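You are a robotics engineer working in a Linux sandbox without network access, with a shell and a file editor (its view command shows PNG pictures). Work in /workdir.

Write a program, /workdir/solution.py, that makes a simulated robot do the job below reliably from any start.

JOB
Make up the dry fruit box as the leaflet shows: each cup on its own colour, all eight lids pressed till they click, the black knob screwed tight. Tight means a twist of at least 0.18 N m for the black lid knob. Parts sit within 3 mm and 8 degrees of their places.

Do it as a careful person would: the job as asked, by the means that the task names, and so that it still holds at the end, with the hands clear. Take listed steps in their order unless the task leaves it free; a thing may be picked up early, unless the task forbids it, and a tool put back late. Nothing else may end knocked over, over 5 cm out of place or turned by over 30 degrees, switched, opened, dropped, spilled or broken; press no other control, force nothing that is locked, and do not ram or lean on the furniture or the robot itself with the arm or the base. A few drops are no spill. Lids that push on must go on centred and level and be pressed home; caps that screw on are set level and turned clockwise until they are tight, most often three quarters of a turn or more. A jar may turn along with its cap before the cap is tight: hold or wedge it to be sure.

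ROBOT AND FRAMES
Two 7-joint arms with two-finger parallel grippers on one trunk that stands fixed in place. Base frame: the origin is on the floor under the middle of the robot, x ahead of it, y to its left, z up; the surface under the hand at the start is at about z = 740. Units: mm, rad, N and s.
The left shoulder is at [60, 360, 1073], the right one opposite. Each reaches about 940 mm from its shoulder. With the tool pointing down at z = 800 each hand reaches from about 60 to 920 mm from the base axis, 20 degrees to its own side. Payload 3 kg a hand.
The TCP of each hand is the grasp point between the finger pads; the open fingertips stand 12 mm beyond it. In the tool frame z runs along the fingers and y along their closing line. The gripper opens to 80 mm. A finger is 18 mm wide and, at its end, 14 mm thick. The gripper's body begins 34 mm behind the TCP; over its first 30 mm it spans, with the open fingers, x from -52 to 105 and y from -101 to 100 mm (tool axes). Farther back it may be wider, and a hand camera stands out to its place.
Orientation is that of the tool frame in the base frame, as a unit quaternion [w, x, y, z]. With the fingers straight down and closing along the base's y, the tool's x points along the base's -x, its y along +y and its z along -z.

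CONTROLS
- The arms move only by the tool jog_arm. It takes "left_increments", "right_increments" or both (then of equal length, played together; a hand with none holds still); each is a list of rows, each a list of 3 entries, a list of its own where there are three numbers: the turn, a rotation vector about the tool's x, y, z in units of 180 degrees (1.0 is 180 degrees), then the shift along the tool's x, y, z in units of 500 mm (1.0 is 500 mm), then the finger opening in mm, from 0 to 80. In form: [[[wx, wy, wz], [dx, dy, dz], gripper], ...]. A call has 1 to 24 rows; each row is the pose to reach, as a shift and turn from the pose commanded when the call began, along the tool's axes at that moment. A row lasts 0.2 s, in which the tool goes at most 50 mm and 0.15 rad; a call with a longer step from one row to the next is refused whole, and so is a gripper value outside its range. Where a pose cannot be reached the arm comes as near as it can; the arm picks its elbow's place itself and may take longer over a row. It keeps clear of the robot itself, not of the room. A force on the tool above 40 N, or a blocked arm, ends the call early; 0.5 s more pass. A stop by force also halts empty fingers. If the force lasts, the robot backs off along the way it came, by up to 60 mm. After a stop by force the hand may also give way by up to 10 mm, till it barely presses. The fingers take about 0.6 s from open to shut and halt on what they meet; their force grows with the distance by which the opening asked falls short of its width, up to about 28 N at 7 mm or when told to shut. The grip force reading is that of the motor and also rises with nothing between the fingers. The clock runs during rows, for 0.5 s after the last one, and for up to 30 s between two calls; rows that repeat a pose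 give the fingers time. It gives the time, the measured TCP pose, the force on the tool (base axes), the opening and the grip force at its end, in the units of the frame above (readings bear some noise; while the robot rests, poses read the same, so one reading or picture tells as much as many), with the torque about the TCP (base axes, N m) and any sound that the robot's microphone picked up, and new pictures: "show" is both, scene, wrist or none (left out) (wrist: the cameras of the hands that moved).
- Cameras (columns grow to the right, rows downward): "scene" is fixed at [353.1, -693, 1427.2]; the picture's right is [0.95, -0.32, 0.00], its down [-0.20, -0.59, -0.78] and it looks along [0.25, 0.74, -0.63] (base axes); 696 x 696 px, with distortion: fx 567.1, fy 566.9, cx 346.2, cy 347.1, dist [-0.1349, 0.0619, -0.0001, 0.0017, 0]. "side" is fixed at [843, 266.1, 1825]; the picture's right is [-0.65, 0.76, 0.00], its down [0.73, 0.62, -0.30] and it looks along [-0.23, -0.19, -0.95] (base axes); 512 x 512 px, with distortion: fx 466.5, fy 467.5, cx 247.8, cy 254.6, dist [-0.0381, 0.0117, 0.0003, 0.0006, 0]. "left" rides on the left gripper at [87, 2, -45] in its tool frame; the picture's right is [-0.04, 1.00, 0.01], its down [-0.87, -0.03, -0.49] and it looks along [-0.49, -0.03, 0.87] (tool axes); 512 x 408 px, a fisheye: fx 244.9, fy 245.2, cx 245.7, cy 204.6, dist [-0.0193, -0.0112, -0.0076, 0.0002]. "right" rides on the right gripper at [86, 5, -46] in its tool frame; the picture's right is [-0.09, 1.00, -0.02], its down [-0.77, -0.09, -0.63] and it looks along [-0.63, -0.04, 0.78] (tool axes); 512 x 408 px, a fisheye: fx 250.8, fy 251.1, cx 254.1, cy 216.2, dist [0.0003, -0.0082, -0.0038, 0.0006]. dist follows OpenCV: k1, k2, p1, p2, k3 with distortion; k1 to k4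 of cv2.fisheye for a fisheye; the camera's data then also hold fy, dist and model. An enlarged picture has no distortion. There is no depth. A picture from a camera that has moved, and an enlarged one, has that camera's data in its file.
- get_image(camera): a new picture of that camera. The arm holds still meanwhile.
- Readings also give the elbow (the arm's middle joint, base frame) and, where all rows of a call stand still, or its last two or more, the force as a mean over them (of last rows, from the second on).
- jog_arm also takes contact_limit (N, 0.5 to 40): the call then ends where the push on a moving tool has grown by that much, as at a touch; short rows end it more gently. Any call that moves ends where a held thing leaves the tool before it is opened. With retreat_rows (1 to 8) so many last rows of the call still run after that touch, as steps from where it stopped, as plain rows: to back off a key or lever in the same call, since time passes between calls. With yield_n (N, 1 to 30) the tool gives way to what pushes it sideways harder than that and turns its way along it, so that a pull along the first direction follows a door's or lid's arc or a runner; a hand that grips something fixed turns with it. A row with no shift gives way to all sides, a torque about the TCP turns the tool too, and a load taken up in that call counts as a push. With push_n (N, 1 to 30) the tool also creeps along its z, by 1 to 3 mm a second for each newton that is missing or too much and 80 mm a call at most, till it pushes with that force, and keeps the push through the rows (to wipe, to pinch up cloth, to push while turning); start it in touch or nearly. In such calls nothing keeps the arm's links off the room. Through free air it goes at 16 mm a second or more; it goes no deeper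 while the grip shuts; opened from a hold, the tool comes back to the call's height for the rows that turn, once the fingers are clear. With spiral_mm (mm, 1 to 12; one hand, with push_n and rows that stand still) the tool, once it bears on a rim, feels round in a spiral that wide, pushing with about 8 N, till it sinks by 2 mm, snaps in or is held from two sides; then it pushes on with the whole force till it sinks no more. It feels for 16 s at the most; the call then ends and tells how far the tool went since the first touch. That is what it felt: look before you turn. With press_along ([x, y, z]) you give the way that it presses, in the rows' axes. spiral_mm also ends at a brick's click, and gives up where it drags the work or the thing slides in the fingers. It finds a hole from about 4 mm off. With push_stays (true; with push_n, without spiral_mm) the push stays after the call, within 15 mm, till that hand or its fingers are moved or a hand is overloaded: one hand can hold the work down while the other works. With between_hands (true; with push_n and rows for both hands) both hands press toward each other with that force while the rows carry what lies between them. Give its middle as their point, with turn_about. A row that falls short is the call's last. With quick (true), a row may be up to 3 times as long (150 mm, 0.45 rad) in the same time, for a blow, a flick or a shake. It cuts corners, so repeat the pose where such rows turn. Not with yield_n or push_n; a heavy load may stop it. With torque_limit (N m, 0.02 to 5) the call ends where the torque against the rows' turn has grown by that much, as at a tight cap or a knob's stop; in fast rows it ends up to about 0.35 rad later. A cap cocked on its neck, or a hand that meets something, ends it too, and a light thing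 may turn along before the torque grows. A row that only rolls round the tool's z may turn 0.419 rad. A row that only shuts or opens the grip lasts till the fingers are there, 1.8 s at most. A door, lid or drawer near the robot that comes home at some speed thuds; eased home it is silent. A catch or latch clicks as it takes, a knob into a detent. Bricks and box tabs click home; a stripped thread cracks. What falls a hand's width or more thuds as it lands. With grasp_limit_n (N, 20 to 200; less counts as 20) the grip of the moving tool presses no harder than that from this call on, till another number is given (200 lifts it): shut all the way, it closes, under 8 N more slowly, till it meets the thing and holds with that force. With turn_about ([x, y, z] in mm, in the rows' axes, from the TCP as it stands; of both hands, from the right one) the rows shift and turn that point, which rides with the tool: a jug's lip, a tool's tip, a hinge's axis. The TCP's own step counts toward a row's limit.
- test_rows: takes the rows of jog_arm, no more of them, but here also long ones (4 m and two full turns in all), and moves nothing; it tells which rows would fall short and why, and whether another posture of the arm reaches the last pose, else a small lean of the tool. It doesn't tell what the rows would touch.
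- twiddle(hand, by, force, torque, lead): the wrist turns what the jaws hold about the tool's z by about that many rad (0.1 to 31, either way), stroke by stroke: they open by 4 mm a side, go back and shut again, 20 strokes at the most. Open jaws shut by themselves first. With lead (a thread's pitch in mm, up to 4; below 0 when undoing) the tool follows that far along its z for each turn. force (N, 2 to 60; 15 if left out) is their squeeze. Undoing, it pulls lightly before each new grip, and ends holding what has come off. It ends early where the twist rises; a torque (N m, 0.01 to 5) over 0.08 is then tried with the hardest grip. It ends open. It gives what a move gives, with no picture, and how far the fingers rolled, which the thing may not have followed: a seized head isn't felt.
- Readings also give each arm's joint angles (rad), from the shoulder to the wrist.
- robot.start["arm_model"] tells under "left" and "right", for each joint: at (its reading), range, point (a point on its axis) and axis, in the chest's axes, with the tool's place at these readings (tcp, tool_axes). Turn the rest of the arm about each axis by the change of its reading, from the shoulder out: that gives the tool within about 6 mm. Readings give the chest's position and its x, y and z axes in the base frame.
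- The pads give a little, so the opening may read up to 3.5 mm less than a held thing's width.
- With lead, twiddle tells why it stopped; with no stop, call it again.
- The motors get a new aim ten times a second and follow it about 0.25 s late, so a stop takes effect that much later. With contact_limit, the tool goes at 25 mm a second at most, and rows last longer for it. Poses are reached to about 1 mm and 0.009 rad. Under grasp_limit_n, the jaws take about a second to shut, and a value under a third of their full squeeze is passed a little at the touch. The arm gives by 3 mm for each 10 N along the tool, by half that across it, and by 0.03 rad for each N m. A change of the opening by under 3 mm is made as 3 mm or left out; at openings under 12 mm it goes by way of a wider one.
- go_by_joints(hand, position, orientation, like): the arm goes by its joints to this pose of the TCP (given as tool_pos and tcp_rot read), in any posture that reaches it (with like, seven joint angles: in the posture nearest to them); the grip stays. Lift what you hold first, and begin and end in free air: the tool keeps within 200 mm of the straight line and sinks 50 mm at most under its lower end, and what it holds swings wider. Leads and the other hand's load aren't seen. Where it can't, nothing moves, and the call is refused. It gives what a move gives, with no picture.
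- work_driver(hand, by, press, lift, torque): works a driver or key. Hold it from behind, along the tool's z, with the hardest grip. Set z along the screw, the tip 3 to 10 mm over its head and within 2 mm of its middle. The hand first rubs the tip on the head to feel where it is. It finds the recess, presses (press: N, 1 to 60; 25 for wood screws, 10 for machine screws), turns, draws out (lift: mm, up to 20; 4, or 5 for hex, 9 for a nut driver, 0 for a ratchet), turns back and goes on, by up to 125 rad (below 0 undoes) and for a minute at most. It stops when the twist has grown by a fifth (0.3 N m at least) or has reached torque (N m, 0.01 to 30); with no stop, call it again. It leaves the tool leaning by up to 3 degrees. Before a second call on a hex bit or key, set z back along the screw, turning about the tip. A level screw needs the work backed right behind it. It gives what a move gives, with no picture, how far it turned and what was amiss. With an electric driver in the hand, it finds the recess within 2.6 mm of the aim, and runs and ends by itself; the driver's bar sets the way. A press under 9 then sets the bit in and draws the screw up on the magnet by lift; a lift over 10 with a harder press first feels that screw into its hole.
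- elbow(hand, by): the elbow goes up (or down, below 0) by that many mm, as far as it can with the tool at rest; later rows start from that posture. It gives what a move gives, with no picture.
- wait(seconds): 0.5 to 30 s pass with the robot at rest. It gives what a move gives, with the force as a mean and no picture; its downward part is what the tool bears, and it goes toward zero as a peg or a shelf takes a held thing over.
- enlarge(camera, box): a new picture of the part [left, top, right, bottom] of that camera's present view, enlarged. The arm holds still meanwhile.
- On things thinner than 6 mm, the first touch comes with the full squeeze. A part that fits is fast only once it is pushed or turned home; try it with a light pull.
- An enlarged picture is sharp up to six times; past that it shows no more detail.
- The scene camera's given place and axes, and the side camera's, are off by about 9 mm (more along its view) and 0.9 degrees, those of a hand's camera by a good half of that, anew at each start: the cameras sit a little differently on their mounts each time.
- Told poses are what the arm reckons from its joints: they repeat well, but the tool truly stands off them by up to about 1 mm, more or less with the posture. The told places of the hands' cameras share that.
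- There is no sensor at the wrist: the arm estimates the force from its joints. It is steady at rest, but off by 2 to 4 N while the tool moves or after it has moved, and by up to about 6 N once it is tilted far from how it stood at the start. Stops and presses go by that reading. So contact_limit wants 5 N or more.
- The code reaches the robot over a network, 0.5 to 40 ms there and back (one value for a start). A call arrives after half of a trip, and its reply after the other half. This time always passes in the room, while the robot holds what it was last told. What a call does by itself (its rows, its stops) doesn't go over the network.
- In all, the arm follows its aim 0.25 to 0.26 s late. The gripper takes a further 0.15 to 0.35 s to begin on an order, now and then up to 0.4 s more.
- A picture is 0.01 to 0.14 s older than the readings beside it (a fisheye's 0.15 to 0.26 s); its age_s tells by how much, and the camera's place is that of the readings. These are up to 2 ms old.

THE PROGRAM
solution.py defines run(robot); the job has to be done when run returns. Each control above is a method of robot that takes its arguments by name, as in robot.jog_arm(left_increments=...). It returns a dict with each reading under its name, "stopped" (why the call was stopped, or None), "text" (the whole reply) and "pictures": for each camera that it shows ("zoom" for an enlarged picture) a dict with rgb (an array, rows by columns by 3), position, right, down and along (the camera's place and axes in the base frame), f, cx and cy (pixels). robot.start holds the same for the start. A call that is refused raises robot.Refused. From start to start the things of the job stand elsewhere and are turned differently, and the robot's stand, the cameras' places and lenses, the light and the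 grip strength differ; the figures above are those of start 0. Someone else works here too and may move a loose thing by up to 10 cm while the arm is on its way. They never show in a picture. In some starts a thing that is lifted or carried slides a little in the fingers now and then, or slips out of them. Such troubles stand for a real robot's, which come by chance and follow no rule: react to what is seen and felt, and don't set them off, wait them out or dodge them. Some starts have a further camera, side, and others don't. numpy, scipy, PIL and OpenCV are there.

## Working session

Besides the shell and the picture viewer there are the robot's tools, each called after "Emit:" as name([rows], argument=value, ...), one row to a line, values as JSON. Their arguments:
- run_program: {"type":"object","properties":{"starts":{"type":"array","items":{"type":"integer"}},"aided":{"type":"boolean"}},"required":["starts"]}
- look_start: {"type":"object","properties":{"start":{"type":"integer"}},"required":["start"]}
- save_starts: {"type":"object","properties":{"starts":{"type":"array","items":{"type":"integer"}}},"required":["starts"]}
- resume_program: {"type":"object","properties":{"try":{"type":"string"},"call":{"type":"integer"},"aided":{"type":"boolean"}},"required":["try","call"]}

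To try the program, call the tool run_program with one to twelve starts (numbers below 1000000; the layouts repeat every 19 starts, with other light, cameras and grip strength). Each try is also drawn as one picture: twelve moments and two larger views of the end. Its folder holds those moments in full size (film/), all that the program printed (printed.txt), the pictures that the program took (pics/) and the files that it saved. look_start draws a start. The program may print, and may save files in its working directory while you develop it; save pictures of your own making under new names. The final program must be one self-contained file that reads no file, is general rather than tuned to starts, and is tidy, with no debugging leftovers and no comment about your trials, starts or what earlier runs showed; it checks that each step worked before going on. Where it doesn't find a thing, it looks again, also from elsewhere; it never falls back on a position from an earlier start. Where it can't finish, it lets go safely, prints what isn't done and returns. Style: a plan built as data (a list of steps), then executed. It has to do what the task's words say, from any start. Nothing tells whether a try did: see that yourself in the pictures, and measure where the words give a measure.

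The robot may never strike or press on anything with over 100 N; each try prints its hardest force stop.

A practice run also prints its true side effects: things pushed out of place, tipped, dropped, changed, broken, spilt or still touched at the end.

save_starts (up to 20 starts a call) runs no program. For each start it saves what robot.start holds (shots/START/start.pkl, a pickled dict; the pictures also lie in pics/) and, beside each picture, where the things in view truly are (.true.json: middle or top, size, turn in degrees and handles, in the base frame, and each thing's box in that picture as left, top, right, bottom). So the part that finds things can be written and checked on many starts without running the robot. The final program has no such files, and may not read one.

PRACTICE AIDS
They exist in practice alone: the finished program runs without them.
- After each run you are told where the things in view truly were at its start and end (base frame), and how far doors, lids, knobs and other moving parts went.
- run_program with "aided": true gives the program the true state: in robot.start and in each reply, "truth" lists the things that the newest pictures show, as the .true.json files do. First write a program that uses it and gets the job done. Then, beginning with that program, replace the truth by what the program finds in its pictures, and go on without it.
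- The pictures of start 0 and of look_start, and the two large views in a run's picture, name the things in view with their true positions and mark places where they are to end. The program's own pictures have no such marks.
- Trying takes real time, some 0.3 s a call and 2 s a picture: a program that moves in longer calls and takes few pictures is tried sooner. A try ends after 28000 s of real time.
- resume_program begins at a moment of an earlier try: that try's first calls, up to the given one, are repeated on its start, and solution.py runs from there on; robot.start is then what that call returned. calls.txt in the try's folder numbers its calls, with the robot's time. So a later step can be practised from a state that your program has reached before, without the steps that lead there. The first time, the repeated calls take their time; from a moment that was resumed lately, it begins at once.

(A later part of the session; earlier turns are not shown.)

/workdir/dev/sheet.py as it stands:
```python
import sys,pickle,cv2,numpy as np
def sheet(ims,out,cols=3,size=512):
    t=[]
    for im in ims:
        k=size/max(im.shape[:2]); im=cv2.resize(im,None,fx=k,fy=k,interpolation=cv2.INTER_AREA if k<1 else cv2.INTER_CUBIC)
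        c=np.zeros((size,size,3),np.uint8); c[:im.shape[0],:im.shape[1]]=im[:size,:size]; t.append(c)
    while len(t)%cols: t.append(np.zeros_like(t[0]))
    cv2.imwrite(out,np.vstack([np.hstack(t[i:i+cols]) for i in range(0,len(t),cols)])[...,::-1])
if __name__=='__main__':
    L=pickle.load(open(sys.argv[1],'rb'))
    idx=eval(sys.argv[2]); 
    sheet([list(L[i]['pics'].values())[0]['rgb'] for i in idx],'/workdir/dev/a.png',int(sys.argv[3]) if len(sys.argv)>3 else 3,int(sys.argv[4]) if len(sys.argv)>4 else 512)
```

```bash
cd /workdir; cat dev/h_job.py; cat dev/rec.py; cat dev/load.py; cat dev/tab.py; cat dev/ed.py
```

```text
# ---- development shim
import pickle as _pk, traceback as _tb, time as _tm
class _Rec:
    def __init__(s, robot):
        s._r = robot; s.start = robot.start; s.Refused = robot.Refused
        s._f = open('rec.pkl', 'wb'); _pk.dump(('start', {}, s._pack(robot.start)), s._f); s.n = 0
    def _pack(s, r):
        r = dict(r); r['pictures'] = {c: {**p, 'rgb': cv2.imencode('.png', p['rgb'])[1]} for c, p in r.get('pictures', {}).items()}
        return r
    def __getattr__(s, name):
        def call(**kw):
            s.n += 1
            try: r = getattr(s._r, name)(**kw)
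            except s.Refused as e:
                _pk.dump((name, kw, str(e)), s._f); print('#%d REFUSED' % s.n, e); raise
            _pk.dump((name, kw, s._pack(r)), s._f); s._f.flush()
            if 't' in r:
                h = kw.get('hand') or ('left' if 'left_increments' in kw else 'right')
                extra = [l for l in r['text'].split('\n') if not l.startswith(('left_', 'right_', 'chest', 't:')) and 'joints allow' not in l]
                o = {k: v for k, v in kw.items() if 'incr' not in k and k != 'press_along'}
                extra = [re.sub(r"stopped in row (\d+) .*force on the tool changed.*", r'touch@\1', l) for l in extra]
                print('  #%d' % s.n, r['t'], h[0], r[h + '_tool_pos'], 'F', r[h + '_wrist_force'], 'Tz', r[h + '_torque'][2], 'w', r[h + '_gripper_width'], r[h + '_grip_force'], o or '', extra or '')
            else: print('  #%d' % s.n, name)
            return r
        return call
_run = run
def run(robot):
    t = _tm.process_time()
    try: _run(_Rec(robot))
    except Exception: print(_tb.format_exc())
    print('cpu', round(_tm.process_time() - t)); print('\n' * 3000)
import pickle,cv2,numpy as np,glob,sys,re
sys.path.insert(0,'/workdir/dev')
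from sheet import sheet
np.set_printoptions(suppress=True,linewidth=200,precision=2)
def records(run):
    out=[]
    with open(glob.glob(f'/workdir/runs/{run}/rec.pkl')[0],'rb') as f:
        while True:
            try: n,kw,r=pickle.load(f)
            except EOFError: break
            if isinstance(r,dict):
                for p in r['pictures'].values(): p['rgb']=cv2.imdecode(p['rgb'],-1)
            out.append((n,kw,r))
    return out
class Fake:
    class Refused(Exception): pass
    def __init__(s,rec): s.start=rec[0][2]
def src(g,pat='*'):
    for f in sorted(glob.glob(f'/workdir/src/{pat}.py')): exec(compile(open(f).read(),f,'exec'),g)
def draw(v, Ps, k=2, col=(0,255,255)):
    im = cv2.resize(v.rgb, None, fx=k, fy=k, interpolation=cv2.INTER_CUBIC)
    for P in Ps:
        for u in v.project(P):
            if np.abs(u).max()<3000: cv2.circle(im, tuple(np.round(((u + .5) * k - .5)*4).astype(int)), 6, col, -1, cv2.LINE_AA, 2)
    return im
def tagged(run,g):
    rec=records(run); rb=Fake(rec); A={s:g['Arm'](rb,s) for s in ('left','right')}; out=[]; tag=''
    for l in open(f'/workdir/runs/{run}/printed.txt'):
        m=re.match(r'  #(\d+) (enlarge|get_image)',l)
        if m:
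            last=[r for n,kw,r in rec[:int(m[1])] if isinstance(r,dict) and 't' in r][-1]
            for a in A.values(): a.read(last)
            n,kw,r=rec[int(m[1])]; v=g['View'](list(r['pictures'].values())[0],A[kw['camera']]); v.tag=tag.strip(); v.n=int(m[1]); out.append(v)
        elif not l.startswith('  #'): tag=l
    return rec,A,out
def recal(run,g,tag='cal'):
    """Calibration from the recorded box views of a run."""
    rec,A,V=tagged(run,g); b=g['Bench'](list(A.values()))
    it=iter(V); b.look_down=lambda *a,**k: next(it)
    for a in A.values():
        a.move=lambda *x,**k: None; a.look=lambda *x,**k: next(it)
    import io,contextlib
    with contextlib.redirect_stdout(io.StringIO()): b.find_box()
    return rec,A,list(it),b
class End(BaseException): pass
class Replay(Fake):
    def __init__(s,rec,stop=None): s.rec=rec; s.start=rec[0][2]; s.n=0; s.stop=stop or len(rec)-1
    def __getattr__(s,name):
        def call(**kw):
            s.n+=1
            if s.n>s.stop: raise End()
            n,k,r=s.rec[s.n]
            if n!=name: raise End(f'diverged at {s.n}: {name} vs {n}')
            if isinstance(r,str): raise s.Refused(r)
            return r
        return call
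def replay(run,stop=None,quiet=True):
    """Runs the try's own program on its record, up to a call; gives its globals, job, views by call, record, frames."""
    import io,contextlib,types
    rec=records(run); code=open(f'/workdir/dev/builds/{run[:3]}.py').read().split('# ---- development shim')[0]
    m=types.ModuleType('sol'); sys.modules['sol']=m; g=m.__dict__; exec(compile(code,'sol','exec'),g)
    rb=Replay(rec,stop); views={}; init=g['View'].__init__; jobs=[]; jinit=g['Job'].__init__
    def vi(s,*a,**k):
        init(s,*a,**k)
        if len(a)<3: views[rb.n]=s
    g['View'].__init__=vi; g['Job'].__init__=lambda s,r:(jobs.append(s),jinit(s,r))[1]
    frames={}
    try:
        with contextlib.redirect_stdout(io.StringIO()) if quiet else contextlib.nullcontext(): g['run'](rb)
    except End as e:
        if str(e): print(e)
        tb=e.__traceback__
        while tb: frames[tb.tb_frame.f_code.co_name]=tb.tb_frame.f_locals; tb=tb.tb_next
    g['View'].__init__=init
    return g,jobs[0],views,rec,frames
def truth(rec,n,name=''):
    for k in range(n,-1,-1):
        r=rec[k][2]
        if isinstance(r,dict) and r.get('truth'): return [t for t in r['truth'] if name in t['name']]
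import sys,re,glob
for run in sys.argv[1:]:
  for d in sorted(glob.glob(f'/workdir/runs/{run}*')):
    print('==',d.split('/')[-1]); row=''
    for l in open(d+'/printed.txt'):
        l=re.sub(r'\s+',' ',l).replace('[ ','[').replace(' ]',']').strip()
        if l.startswith('STEP'): print(row); row=l[5:].replace('lid of the ','L-').replace(' cup','')[:8].ljust(8)
        elif l.startswith('route'): w=l.split(); row+=f' |{w[1][0]}{w[2]}'+('' if 'final' in l else 'R')+' g'+w[-4]
        elif l.startswith('in hand'): m=re.match(r'in hand \[\S+ \S+ (\S+)\] (\S+)',l); row+=f' h{m[1]}/{m[2]}'
        elif l.startswith('track box'): row+=' b'+l.split()[-1]
        elif l.startswith('sight'): row+=' s'+l.split(' ',2)[2]
        elif l.startswith('lower'): row+=' '+l.split()[-1][:-1]
        elif l.startswith('pressed'): row+=' p'+l.split()[-1][:-1]
        elif l.startswith('PLACED'): row+=' P'+l[l.index('['):]
        elif l.startswith('TROUBLE'): row+=' !'+l[-22:]
    print(row)
def sub(f,a,b):
    f='/workdir/src/'+f; s=open(f).read(); assert s.count(a)==1,(f,s.count(a),a); open(f,'w').write(s.replace(a,b,1))
def span(f,a,z,b):
    """Replaces from a up to (not including) z; z=None: to the end."""
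    f='/workdir/src/'+f; s=open(f).read(); i=s.index(a); j=len(s) if z is None else s.index(z,i+1); open(f,'w').write(s[:i]+b+s[j:])cat: dev/h_job.py: No such file or directory
```

```bash
cd /workdir; cat src/a_geometry.py src/b_arm.py src/c_view.py
```

```text
"""Makes up the dry fruit box: cups and their lids, the window lid, the collar and the knob."""
import itertools
import re
from collections import Counter
from contextlib import suppress
from dataclasses import dataclass, replace
from functools import lru_cache

import cv2
import numpy as np
from scipy.ndimage import maximum_filter1d
from scipy.optimize import linear_sum_assignment
from scipy.spatial.transform import Rotation

# ---------------------------------------------------------------- geometry

UP = np.array([0., 0., 1.])
FINGERS_DOWN = np.diag([-1., 1., -1.])


class Trouble(Exception):
    """A step did not work."""


def pose(position, axes=np.eye(3)):
    T = np.eye(4)
    T[:3, :3], T[:3, 3] = axes, position
    return T


def rot(vector):
    return cv2.Rodrigues(np.array(vector, float))[0]


def rotvec(axes):
    return Rotation.from_matrix(axes).as_rotvec()


def norm(vector):
    return float(np.linalg.norm(vector))


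def unit(vector):
    return np.asarray(vector, float) / max(norm(vector), 1e-9)


def wrap(angle):
    return (angle + np.pi) % (2 * np.pi) - np.pi


def heading(angle):
    return np.stack([np.cos(angle), np.sin(angle), np.zeros_like(angle)], -1)


def bearing(vector):
    return float(np.arctan2(vector[1], vector[0]))


def turns(count):
    return np.arange(count) * 2 * np.pi / count


def swing(a, b):
    """The shortest turn from direction a to direction b, as a rotation vector."""
    normal = np.cross(a, b) + [1e-9, 0, 0]
    return unit(normal) * np.arctan2(norm(normal), np.dot(a, b))


def carried(T, points):
    return np.asarray(points, float) @ T[:3, :3].T + T[:3, 3]


def shifted(T, by):
    return pose(T[:3, 3] + by, T[:3, :3])


def at_height(T, z):
    return shifted(T, UP * (z - T[2, 3]))


def tool_axes(yaw, pitch=0.):
    return rot(UP * yaw) @ FINGERS_DOWN @ rot([0, pitch, 0])


# ---------------------------------------------------------------- the arms

WIDE = 80.          # full finger opening
TIP = 12.           # fingertips beyond the TCP
MAX_ROWS = 24


@lru_cache(maxsize=64)
def hand_points(opening):
    """Points on the fingers, and on the hand's body, camera and wrist, in the tool frame."""
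    fingers = [(x * (9 + up / 30), side * (opening / 2 + y * (14 + .28 * up)), TIP - up)
               for up in range(0, 46, 4) for x in (-1, 0, 1) for y in (0, .5, 1) for side in (-1, 1)]
    body = [(x, y, z) for x, z in ((-52, -62), (-32, -42), (-22, -34), (0, -34), (22, -34), (32, -42)) for y in range(-102, 103, 17)]
    camera = [(x, y, z) for x, z in ((66, -36), (85, -32), (106, -34)) for y in (-20, 0, 20)]
    wrist = [radius * heading(turns(12)) - UP * back for radius, back in ((55, 110), (60, 160), (80, 215))]
    return np.array(fingers), np.vstack([body, camera, *wrist])


class Arm:
    """One arm: its readings, what it can reach, and moves to poses in the base frame."""

    def __init__(self, robot, side):
        self.robot, self.side = robot, side
        self.sign = 1 if side == "left" else -1
        start = robot.start
        model = start["arm_model"][side]
        shoulder, elbow, wrist = np.array(model["point"])[[0, 3, 4]]
        hand, along = model["tcp"] - wrist, np.array(model["axis"][6])
        self.shoulder = shoulder + start["chest position"]
        self.upper, self.fore = norm(elbow - shoulder), norm(wrist - elbow)
        self.drop, self.crank = abs(hand @ along), norm(np.cross(hand, along))
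        self.roll_range = model["range"][6]
        self.opening = WIDE
        self.clicks = 0
        self.read(start)
        self.aim = self.T
        self.lens = start["pictures"][side]
        self.mount = np.linalg.inv(self.T) @ told_pose(self.lens)
        self.mount_error = np.eye(4)

    def read(self, reply):
        w, x, y, z = reply[f"{self.side}_tcp_rot"]
        self.T = pose(reply[f"{self.side}_tool_pos"], Rotation.from_quat([x, y, z, w]).as_matrix())
        self.width = reply[f"{self.side}_gripper_width"]
        self.squeeze = reply[f"{self.side}_grip_force"]
        self.force = np.array(reply[f"{self.side}_wrist_force"])
        self.torque = np.array(reply[f"{self.side}_torque"])
        self.roll = reply[f"{self.side}_joint angles"][6]
        self.clicks += bool(re.search("heard:.*(snap|click)", reply["text"]))
        return reply

    def posture(self, T):
        """Distance from shoulder to wrist, and the last joint's angle, with the elbow up."""
        along = T[:3, 2]
        back = T[:3, 3] - self.drop * along - self.shoulder
        forearm = back
        for _ in range(3):
            out = unit(forearm - (forearm @ along) * along)
            wrist = back - self.crank * out
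            span, line = norm(wrist), unit(wrist)
            dip = np.arccos(np.clip((span ** 2 + self.fore ** 2 - self.upper ** 2) / (2 * span * self.fore), -1, 1)) + .21
            forearm = line * np.cos(dip) - unit(UP - line[2] * line) * np.sin(dip)
        middle = np.mean(self.roll_range)
        return span, middle + wrap(self.sign * np.arctan2(-out @ T[:3, 1], -out @ T[:3, 0]) - middle)

    def strain(self, T):
        """How awkward a pose is: 0 when easy, infinite when out of reach."""
        span, roll = self.posture(T)
        slack = self.upper + self.fore - span
        spare = min(roll - self.roll_range[0], self.roll_range[1] - roll)
        if slack < 16 or span < 225 or spare < .3:
            return np.inf
        return max(0, 1 - slack / 45) ** 2 * 3 + max(0, 1 - span / 300) * 4 + max(0, 1 - spare / 1.2) ** 2

    def lean_and_yaw(self, T):
        """The tool's lean, and its yaw counted the way that the last joint can turn."""
        lean = swing(-UP, T[:3, 2])
        level = rot(-lean) @ T[:3, :3] @ FINGERS_DOWN
        x, y, _ = T[:3, 3] - self.drop * T[:3, 2] - self.shoulder
        near = np.arctan2(y, x) + self.sign * self.posture(T)[1]
        return lean, near + wrap(np.arctan2(level[1, 0], level[0, 0]) - near)

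    def between(self, A, B, step, turn):
        (lean_a, yaw_a), (lean_b, yaw_b) = self.lean_and_yaw(A), self.lean_and_yaw(B)
        way = B[:3, 3] - A[:3, 3]
        count = 1 + int(max(norm(way) / step, (norm(lean_b - lean_a) + abs(yaw_b - yaw_a)) / turn))
        return [pose(A[:3, 3] + t * way, rot(lean_a + t * (lean_b - lean_a)) @ tool_axes(yaw_a + t * (yaw_b - yaw_a)))
                for t in np.arange(1, count + 1) / count]

    def play(self, poses, **options):
        """Runs the poses as rows; stops with the first call that ends early."""
        for first in range(0, len(poses), MAX_ROWS):
            chunk = poses[first:first + MAX_ROWS]
            steps = [np.linalg.inv(self.aim) @ T for T in chunk]
            rows = [[(rotvec(D[:3, :3]) / np.pi).tolist(), (D[:3, 3] / 500).tolist(), self.opening] for D in steps]
            reply = self.read(self.robot.jog_arm(**{f"{self.side}_increments": rows}, **options))
            self.aim = chunk[-1]
            if reply["stopped"] or "out of reach" in reply["text"] or "push_n" in options:
                self.aim = pose(self.T[:3, 3], self.aim[:3, :3])
            self.resync(reply)
            if reply["stopped"] or "out of reach" in reply["text"]:
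                break
        return reply

    def resync(self, reply):
        """Rows count from the commanded pose; where that is in doubt, the measured one stands in for it."""
        miss = np.linalg.inv(self.aim) @ self.T
        if "the measured one" in reply["text"] or norm(rotvec(miss[:3, :3])) > .02:
            self.aim = self.T
        elif norm(miss[:3, 3]) > 1.5:
            self.aim = pose(self.T[:3, 3], self.aim[:3, :3])

    def move(self, *goals, opening=None, step=45., turn=.14, rest=0, **options):
        if opening is not None:
            self.opening = float(np.clip(opening, 0, WIDE))
        poses = [T for A, B in zip((self.aim,) + goals, goals) for T in self.between(A, B, step, turn)]
        return self.play(poses + poses[-1:] * rest, **options)

    def park(self):
        home = pose([330, 540 * self.sign, 1100], tool_axes(0))
        if norm(home[:3, 3] - self.T[:3, 3]) > 10:
            self.move(at_height(self.T, max(self.T[2, 3], 960)), home)

    def camera(self):
        return self.T @ self.mount @ self.mount_error

    def look(self, centre=None, radius=None):
        """A picture from the hand: all of it, or enlarged round a ball in the room."""
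        if centre is None:
            return View(self.robot.get_image(camera=self.side)["pictures"][self.side], self)
        whole = View(self.lens, self, self.T @ self.mount)
        rows, columns = whole.rgb.shape[:2]
        angle = np.arcsin(min(radius / norm(centre - whole.T[:3, 3]), 1))
        half = np.clip(whole.focal[0] * angle, 42, 135)
        u, v = np.clip(whole.project(centre), half, [columns - half, rows - half])
        box = [int(u - half), int(v - half), int(u + half), int(v + half)]
        return View(self.robot.enlarge(camera=self.side, box=box)["pictures"]["zoom"], self)


# ---------------------------------------------------------------- pictures

HUES = {"red": 356, "orange": 22, "yellow": 48, "green": 132, "blue": 216, "purple": 270}
COLOURS = (*HUES, "white")


def told_pose(picture):
    axes = np.column_stack([picture["right"], picture["down"], picture["along"]])
    return pose(picture["position"], Rotation.from_matrix(axes).as_matrix())


def sample(image, uv):
    uv = np.asarray(uv, np.float32)
    return cv2.remap(image, uv[..., 0], uv[..., 1], cv2.INTER_LINEAR, borderMode=cv2.BORDER_REPLICATE)


def hsv(rgb):
    """Hue in degrees, saturation and value from 0 to 1."""
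    rgb = np.asarray(rgb, np.float32)
    return np.moveaxis(cv2.cvtColor(rgb.reshape(-1, 1, 3) / 255, cv2.COLOR_RGB2HSV).reshape(rgb.shape), -1, 0)


def likeness(rgb):
    """How well the pixels match each of COLOURS, from 0 to 1."""
    hue, saturation, value = hsv(rgb)
    vivid = np.clip((saturation - .25) / .2, 0, 1) * np.clip(value / .1, 0, 1)
    spreads = {"red": 14, "orange": 13, "yellow": 15}
    tints = [vivid * np.exp(-(((hue - HUES[name] + 180) % 360 - 180) / spreads.get(name, 28)) ** 2) for name in HUES]
    return np.array(tints + [np.clip((.4 - saturation) / .2, 0, 1) * np.clip((value - .25) / .3, 0, 1)], np.float32)


class View:
    """A picture from a hand camera, with that camera's place."""

    def __init__(self, picture, arm, told=None):
        self.arm, self.rgb = arm, picture["rgb"]
        self.told = told_pose(picture) if told is None else told
        self.focal = np.array([picture["f"], picture.get("fy", picture["f"])])
        self.middle = np.array([picture["cx"], picture["cy"]])
        self.fisheye = picture["dist"] if picture.get("model") == "fisheye" else None
        self.smooth = cv2.GaussianBlur(self.rgb.astype(np.float32), (0, 0), .9)
        grain = np.median(np.linalg.norm(np.diff(self.smooth[::4], axis=1), axis=-1))
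        self.faintest = max(2.5, 3.5 * grain)
        self.opening = arm.width
        self.held = None    # a thing in the fingers that hides what is behind it

    @property
    def T(self):
        return self.told @ self.arm.mount_error

    def project(self, points, T=None):
        T = self.T if T is None else T
        local = (np.asarray(points, float) - T[:3, 3]) @ T[:3, :3]
        if self.fisheye is None:
            scale = 1 / np.maximum(local[..., 2], 1.)
        else:
            radius = np.hypot(local[..., 0], local[..., 1]) + 1e-9
            angle = np.minimum(np.arctan2(radius, local[..., 2]), 1.4)
            scale = angle * np.polyval([*self.fisheye[::-1], 1], angle ** 2) / radius
        return local[..., :2] * scale[..., None] * self.focal + self.middle

    def holds(self, uv, margin=3):
        inside = ((uv > margin) & (uv < np.array(self.rgb.shape[1::-1]) - 1 - margin)).all(-1)
        if self.fisheye is not None:
            inside &= np.linalg.norm((uv - self.middle) / self.focal, axis=-1) < 1.
        return inside

    def behind_fingers(self, points):
        to_tool = self.arm.mount @ np.linalg.inv(self.told)
        eye = carried(to_tool, self.T[:3, 3])
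        rays = carried(to_tool, points) - eye
        hidden = np.zeros(points.shape[:-1], bool)
        for x in (-10., 0., 10.):
            share = (x - eye[0]) / np.minimum(rays[..., 0], -1e-6)
            _, y, z = np.moveaxis(eye + rays * share[..., None], -1, 0)
            out = np.abs(y) - self.opening / 2
            hidden |= (share < 1) & (z < TIP + 1) & (out > -1) & (out < 17 + np.clip(-z, 0, 15))
        return hidden

    def plan(self, centre, half, step):
        """The picture laid on the level plane through centre: colours, points, and which are seen."""
        offsets = np.arange(-half, half + step, step)
        x, y = np.meshgrid(offsets, offsets)
        points = centre + np.stack([x, y, 0 * x], -1)
        uv = self.project(points)
        return sample(self.smooth, uv), points, self.holds(uv)
```

```bash
cd /workdir; cat src/d_fit.py src/e_parts.py
```

```text
# ---------------------------------------------------------------- fitting shapes to pictures

def crosses(points, eye, solids, behind=False):
    """Which lines from the eye to the points (or on behind them) pass through one of the cylinders."""
    rays = eye - points
    rise = np.where(np.abs(rays[:, 2]) < 1e-6, 1e-6, rays[:, 2])
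    crossed = np.zeros(len(points), bool)
    for x, y, radius, low, high in solids:
        shares = [(z - points[:, 2]) / rise for z in (low + .3, high - .3)]
        enter, leave = np.sort(np.clip(shares, -1 if behind else 0, 1), 0)
        start = points[:, :2] - [x, y]
        nearest = np.clip(-(start * rays[:, :2]).sum(1) / ((rays[:, :2] ** 2).sum(1) + 1e-9), enter, leave)
        crossed |= (enter < leave) & (np.linalg.norm(start + nearest[:, None] * rays[:, :2], axis=1) < radius - .3)
    return crossed


@dataclass(frozen=True)
class Shape:
    """The edges of a part at scale 1, with the origin in the middle of its foot."""
    rings: tuple            # (x, y, radius, height)
    solids: tuple = ()      # (x, y, radius, low, high): cylinders that hide what is behind them
    flanks: tuple = ()      # (radius, low, high): cylinders whose side lines show
    mouth: tuple = ()       # (radius, height): an opening through which all below it is seen
    smooth: bool = False    # only its silhouette shows

    def outline(self, eye):
        """Points on the edges that show from eye, and the edges' directions there."""
        points, along = [], []
        for x, y, radius, height in self.rings:
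            angles = turns(int(np.clip(2.2 * radius, 16, 100)))
            points.append(radius * heading(angles) + [x, y, height])
            along.append(heading(angles + np.pi / 2))
        for radius, low, high in self.flanks:
            if norm(eye[:2]) > max(1.5 * radius, .3 * abs(eye[2])):
                heights = np.arange(low + 1, high, 2.5)[:, None]
                for side in (-1, 1):
                    angle = np.arctan2(eye[1], eye[0]) + side * np.arccos(radius / norm(eye[:2]))
                    points.append(radius * heading(angle) + heights * UP)
                    along.append(np.ones_like(heights) * UP)
        points, along = np.vstack(points), np.vstack(along)
        shows = ~crosses(points, eye, self.solids, self.smooth)
        if self.mouth:
            radius, height = self.mouth
            crossing = points + (eye - points) * ((height - points[:, 2]) / (eye[2] - points[:, 2]))[:, None]
            shows &= (points[:, 2] > height - 3) | (np.linalg.norm(crossing[:, :2], axis=1) < radius)
        return points[shows], along[shows]


@dataclass(eq=False)
class Thing:
    kind: str
    shape: Shape
    T: np.ndarray
    scale: float
    colour: str = ""
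    match: float = 0.       # the share of its outline that was last found in the pictures

    @property
    def foot(self):
        return self.T[:3, 3]

    @property
    def axis(self):
        return self.T[:3, 2]

    @property
    def tilt(self):
        return float(np.arccos(np.clip(self.T[2, 2], -1, 1)))

    @property
    def hub(self):
        """The point of its axis at the height of its first ring."""
        return self.point(self.shape.rings[0][3])

    def point(self, height):
        return self.foot + self.axis * height * self.scale

    def local(self, points):
        return carried(np.linalg.inv(self.T), points) / self.scale

    def turned_to(self, axis):
        return replace(self, T=pose(self.hub, rot(swing(self.axis, axis))) @ shifted(self.T, -self.hub))

    def moved(self, by):
        return replace(self, T=shifted(self.T, by))

    def along_sight(self, view, rises):
        """The thing as it would lie higher or lower on the same line of sight."""
        ray = view.T[:3, 3] - self.hub
        return [self.moved(ray * rise / ray[2]) for rise in rises]

    def trace(self, view):
        """Its outline in a view: the shape's points, their pixels, the normals there, pixels per mm."""
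        eye = view.T[:3, 3]
        points, along = self.shape.outline(self.local(eye))
        room = carried(self.T, points * self.scale)
        uv = view.project(room)
        tangent = view.project(room + along @ self.T[:3, :3].T) - uv
        length = np.linalg.norm(tangent, axis=1) + 1e-9
        normal = np.stack([tangent[:, 1], -tangent[:, 0]], 1) / length[:, None]
        keep = view.holds(uv) & ~view.behind_fingers(room)
        if view.held:
            solids = [(0, 0, radius + 1.5, -1, top + 1) for radius, top in KINDS[view.held.kind].bulk]
            keep &= ~crosses(view.held.local(room), view.held.local(eye), solids)
        return points[keep], uv[keep], normal[keep], float(np.max(length[keep], initial=.1))


def slopes_across(view, uv, normal, span):
    """How fast the colour changes along each normal, at offsets of up to span pixels."""
    offsets = np.arange(-span - 1, span + 1.01, .5)
    across = uv[:, None] + normal[:, None] * offsets[:, None]
    tangent = normal[:, None, ::-1] * [1, -1]
    profile = sum(sample(view.smooth, across + k * tangent) for k in (-1.5, 0, 1.5)) / 3
    slope = np.linalg.norm(profile[:, 2:] - profile[:, :-2], axis=-1)
    return slope[:, :-2], slope[:, 1:-1], slope[:, 2:], offsets[2:-2]


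def find_edges(thing, view, reach):
    """Seeks the edge near each outline point, up to reach (mm) across it."""
    points, uv, normal, density = thing.trace(view)
    if len(points) < 8:
        return (view, points[:0], uv[:0], normal[:0]), np.zeros(0, bool)
    span = float(np.clip(reach * density, 1.5, 30))
    before, at, after, offsets = slopes_across(view, uv, normal, span)
    worth = (at >= before) * (at > after) * np.minimum(at, 30) * np.exp(-(offsets / span) ** 2)
    best = np.arange(len(uv)), worth.argmax(1)
    bend = np.minimum(before[best] - 2 * at[best] + after[best], -1e-6)
    offset = offsets[best[1]] + .25 * (before[best] - after[best]) / bend
    found = (worth[best] > 0) & (at[best] > view.faintest)
    close = found & (np.abs(offset) < max(.8, .5 * density))
    return (view, points[found], (uv + normal * offset[:, None])[found], normal[found]), close


def slide(thing, view, reach):
    """Shifts the thing level, by up to reach (mm), to where most edges lie under its outline."""
    points, uv, normal, density = thing.trace(view)
    if len(points) < 20:
        return replace(thing, match=0.)
    grid = np.linspace(-reach, reach, 13)
    shifts = np.array([(x, y, 0) for x in grid for y in grid])
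    middle = thing.hub
    moves = (view.project(middle + shifts) - view.project(middle)) @ normal.T
    before, at, after, offsets = slopes_across(view, uv, normal, np.abs(moves).max() + 1)
    crests = ((at >= before) * (at > after) * at ** 2 / (at ** 2 + (2 * view.faintest) ** 2)).astype(np.float32)
    width = 2 * int(max(1, density * reach / 6)) + 1
    crests = cv2.blur(cv2.dilate(crests, np.ones((1, width))), (width, 1))
    columns = np.clip(np.round((moves - offsets[0]) * 2).astype(int), 0, len(offsets) - 1)
    scores = crests[np.arange(len(uv)), columns].mean(1)
    return replace(thing, T=shifted(thing.T, shifts[scores.argmax()]), match=float(scores.max()))


def leeway(shift=0., rise=0., tilt=0., yaw=0., scale=0., mount=0.):
    """How far each unknown of a fit may be expected to be off; 0 holds it still."""
    return np.array([shift, shift, rise, tilt, tilt, yaw, scale, *[mount * 5] * 3, *[mount * .01] * 3])


def fit(thing, views, slack, reaches=(2.5, 1.8, 1.2, 1.), marks=None):
    """The thing moved so that its outline lies on the edges in the views.

    marks are matches to begin with. With leeway for the mount, the camera's is corrected too.
    """
    free, values = np.flatnonzero(slack), np.zeros(len(slack))
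    arm = views[0].arm
    mount, pivot = arm.mount_error, thing.hub

    def state(x):
        T = pose(pivot + x[:3], rot(x[3:6])) @ shifted(thing.T, -pivot)
        arm.mount_error = mount @ pose(x[7:10], rot(x[10:13]))
        return replace(thing, T=T, scale=thing.scale + x[6])

    def misses(x, matches):
        moved = state(x)
        return np.concatenate([((view.project(carried(moved.T, points * moved.scale)) - uv) * normal).sum(1)
                               for view, points, uv, normal in matches])

    for reach in ([None] * 2 if marks else []) + list(reaches):
        matches = marks if reach is None else [find_edges(state(values), view, reach)[0] for view in views]
        miss = misses(values, matches)
        if len(miss) < 12:
            break
        steps = np.diag(slack)[free] * 1e-3
        slopes = np.stack([misses(values + step, matches) - miss for step in steps], 1) * 1e3
        change = np.zeros(len(free))
        for _ in range(5):
            left = miss + slopes @ change
            weights = .3 / (1 + (left / max(.5, 2 * np.median(np.abs(left)))) ** 2)
            change = -np.linalg.solve(slopes.T * weights @ slopes + np.eye(len(free)),
                                      slopes.T * weights @ miss + values[free] / slack[free])
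        values[free] += change * slack[free]
    result = state(values)
    result.match = agreement(result, views)
    return result


def agreement(thing, views):
    close = np.concatenate([find_edges(thing, view, 1.6)[1] for view in views])
    return float(close.sum() / max(len(close), 30))


def settle(thing, view, slack, others=(), reach=8.):
    """The best fit near the thing's place; one of the other guesses has to fit clearly better."""
    thorough = thing.shape.smooth
    others = sorted((slide(guess, view, reach) for guess in others), key=lambda guess: -guess.match)
    guesses = [slide(thing, view, reach)] + others[:None if thorough else 5]
    reaches = (5, 4, 3) * thorough + (2.5, 1.8, 1.2, 1.)
    fits = [fit(slide(guess, view, min(reach, 3.)), [view], slack, reaches) for guess in guesses]
    return max(fits, key=lambda found: found.match + .04 * (found is fits[0]) - .15 * (found.tilt > 2))


def leanings(tilt, count):
    """Directions all round at a tilt from the vertical."""
    return list(UP * np.cos(tilt) + heading(turns(count)) * np.sin(tilt))


# ---------------------------------------------------------------- the parts (mm, at scale 1)

SEAT_PITCH = 61.65
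SEATS = np.vstack([[0, 0, 0], SEAT_PITCH * heading(turns(6))])
SEAT_DISC = 20.7        # radius of a seat's coloured disc
SEAT_DEPTH = 10.
BOX_FLOOR = 3.          # the seats' height over the board
BOX_RADIUS = 96.2
BOX_RIM = 56.           # over the seats
LID_ON_CUP = 27.1       # a lid's foot over its cup's
COVER_ON_BOX = 48.5     # the window lid's foot over the seats
WASHER = 12.6           # the collar's place over the window lid's foot
STUD = 33.              # the stud's tip over the window lid's foot
BOARD = 12.             # the board's thickness


@dataclass(frozen=True)
class Kind:
    shape: Shape
    bulk: tuple             # (radius, top): cylinders that enclose it
    width: float            # where the fingers take it
    hold: tuple             # the heights between which they take it
    level: float            # its foot over the seats when it is set in its place


KINDS = {
    "cup": Kind(Shape(rings=((0, 0, 21.5, 33.5), (0, 0, 26.5, 32.5), (0, 0, 26.5, 1.5)),
                      solids=((0, 0, 26.5, 1.5, 32.5),), flanks=((26.5, 2, 32),)),
                bulk=((26.5, 33.5),), width=53., hold=(16.5, 33.5), level=0.),
    "lid": Kind(Shape(rings=((0, 0, 29.5, 8.5), (0, 0, 25.5, 8.5), (0, 0, 6.6, 23)),
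                      solids=((0, 0, 7, 8.5, 23),), flanks=((7, 9, 22),)),
                bulk=((29.5, 8.5), (7, 24)), width=14., hold=(10, 24), level=LID_ON_CUP),
    "cover": Kind(Shape(rings=((0, 0, 81, 11), (0, 0, 99.6, 10.4), (0, 0, 12, WASHER)),
                        solids=((0, 0, 5, WASHER, STUD),), flanks=((5, 14, 25),)),
                  bulk=((100, 11), (5, STUD)), width=10., hold=(14.2, 28), level=COVER_ON_BOX),
    "collar": Kind(Shape(rings=((0, 0, 17, 9), (0, 0, 6.45, 12), (0, 0, 17, 0)),
                         solids=((0, 0, 17, 0, 9),), flanks=((17, 1, 8),)),
                   bulk=((17, 12),), width=34., hold=(1.5, 9), level=COVER_ON_BOX + WASHER),
    "knob": Kind(Shape(rings=((0, 0, 17, 15.7), (0, 0, 17, 27.8), (0, 0, 10.2, 0), (0, 0, 12.5, 32)),
                       solids=((0, 0, 17, 15.7, 27.8), (0, 0, 10.2, 0, 16.5), (0, 0, 12.5, 27, 32), (0, 0, 15, 27, 30)),
                       flanks=((17, 15.7, 27.8), (10.2, 0, 13)), smooth=True),
                 bulk=((17, 32),), width=34., hold=(12, 29), level=COVER_ON_BOX + STUD - 2),
}


def box_shape(filling, covered=False):
    """The box with what its seats hold so far: None, "cup" or "lid" for each."""
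    def rings_of(kind, x=0, y=0):
        return [(x, y, radius, KINDS[kind].level + height) for _, _, radius, height in KINDS[kind].shape.rings[:2]]

    if covered:
        return Shape(tuple(rings_of("cover")))
    rings, solids = [(0, 0, BOX_RADIUS, BOX_RIM)], []
    for (x, y, _), content in zip(SEATS, filling):
        if content:
            rings += rings_of(content, x, y)
            solids += [(x, y, radius - .5, 0, KINDS[content].level + top - 1) for radius, top in KINDS[content].bulk]
        else:
            rings.append((x, y, SEAT_DISC, 0))
    return Shape(tuple(rings), tuple(solids), mouth=(BOX_RADIUS - 3, BOX_RIM))


def girth(thing):
    return KINDS[thing.kind].bulk[0][0] * thing.scale


def underside(thing):
    """Points round the lower and upper edge of the thing's widest part."""
    radius, top = KINDS[thing.kind].bulk[0]
    ring = radius * heading(turns(16))
    return carried(thing.T, np.vstack([ring, ring + UP * top]) * thing.scale)


def lowest(thing):
    return underside(thing)[:, 2].min()
```

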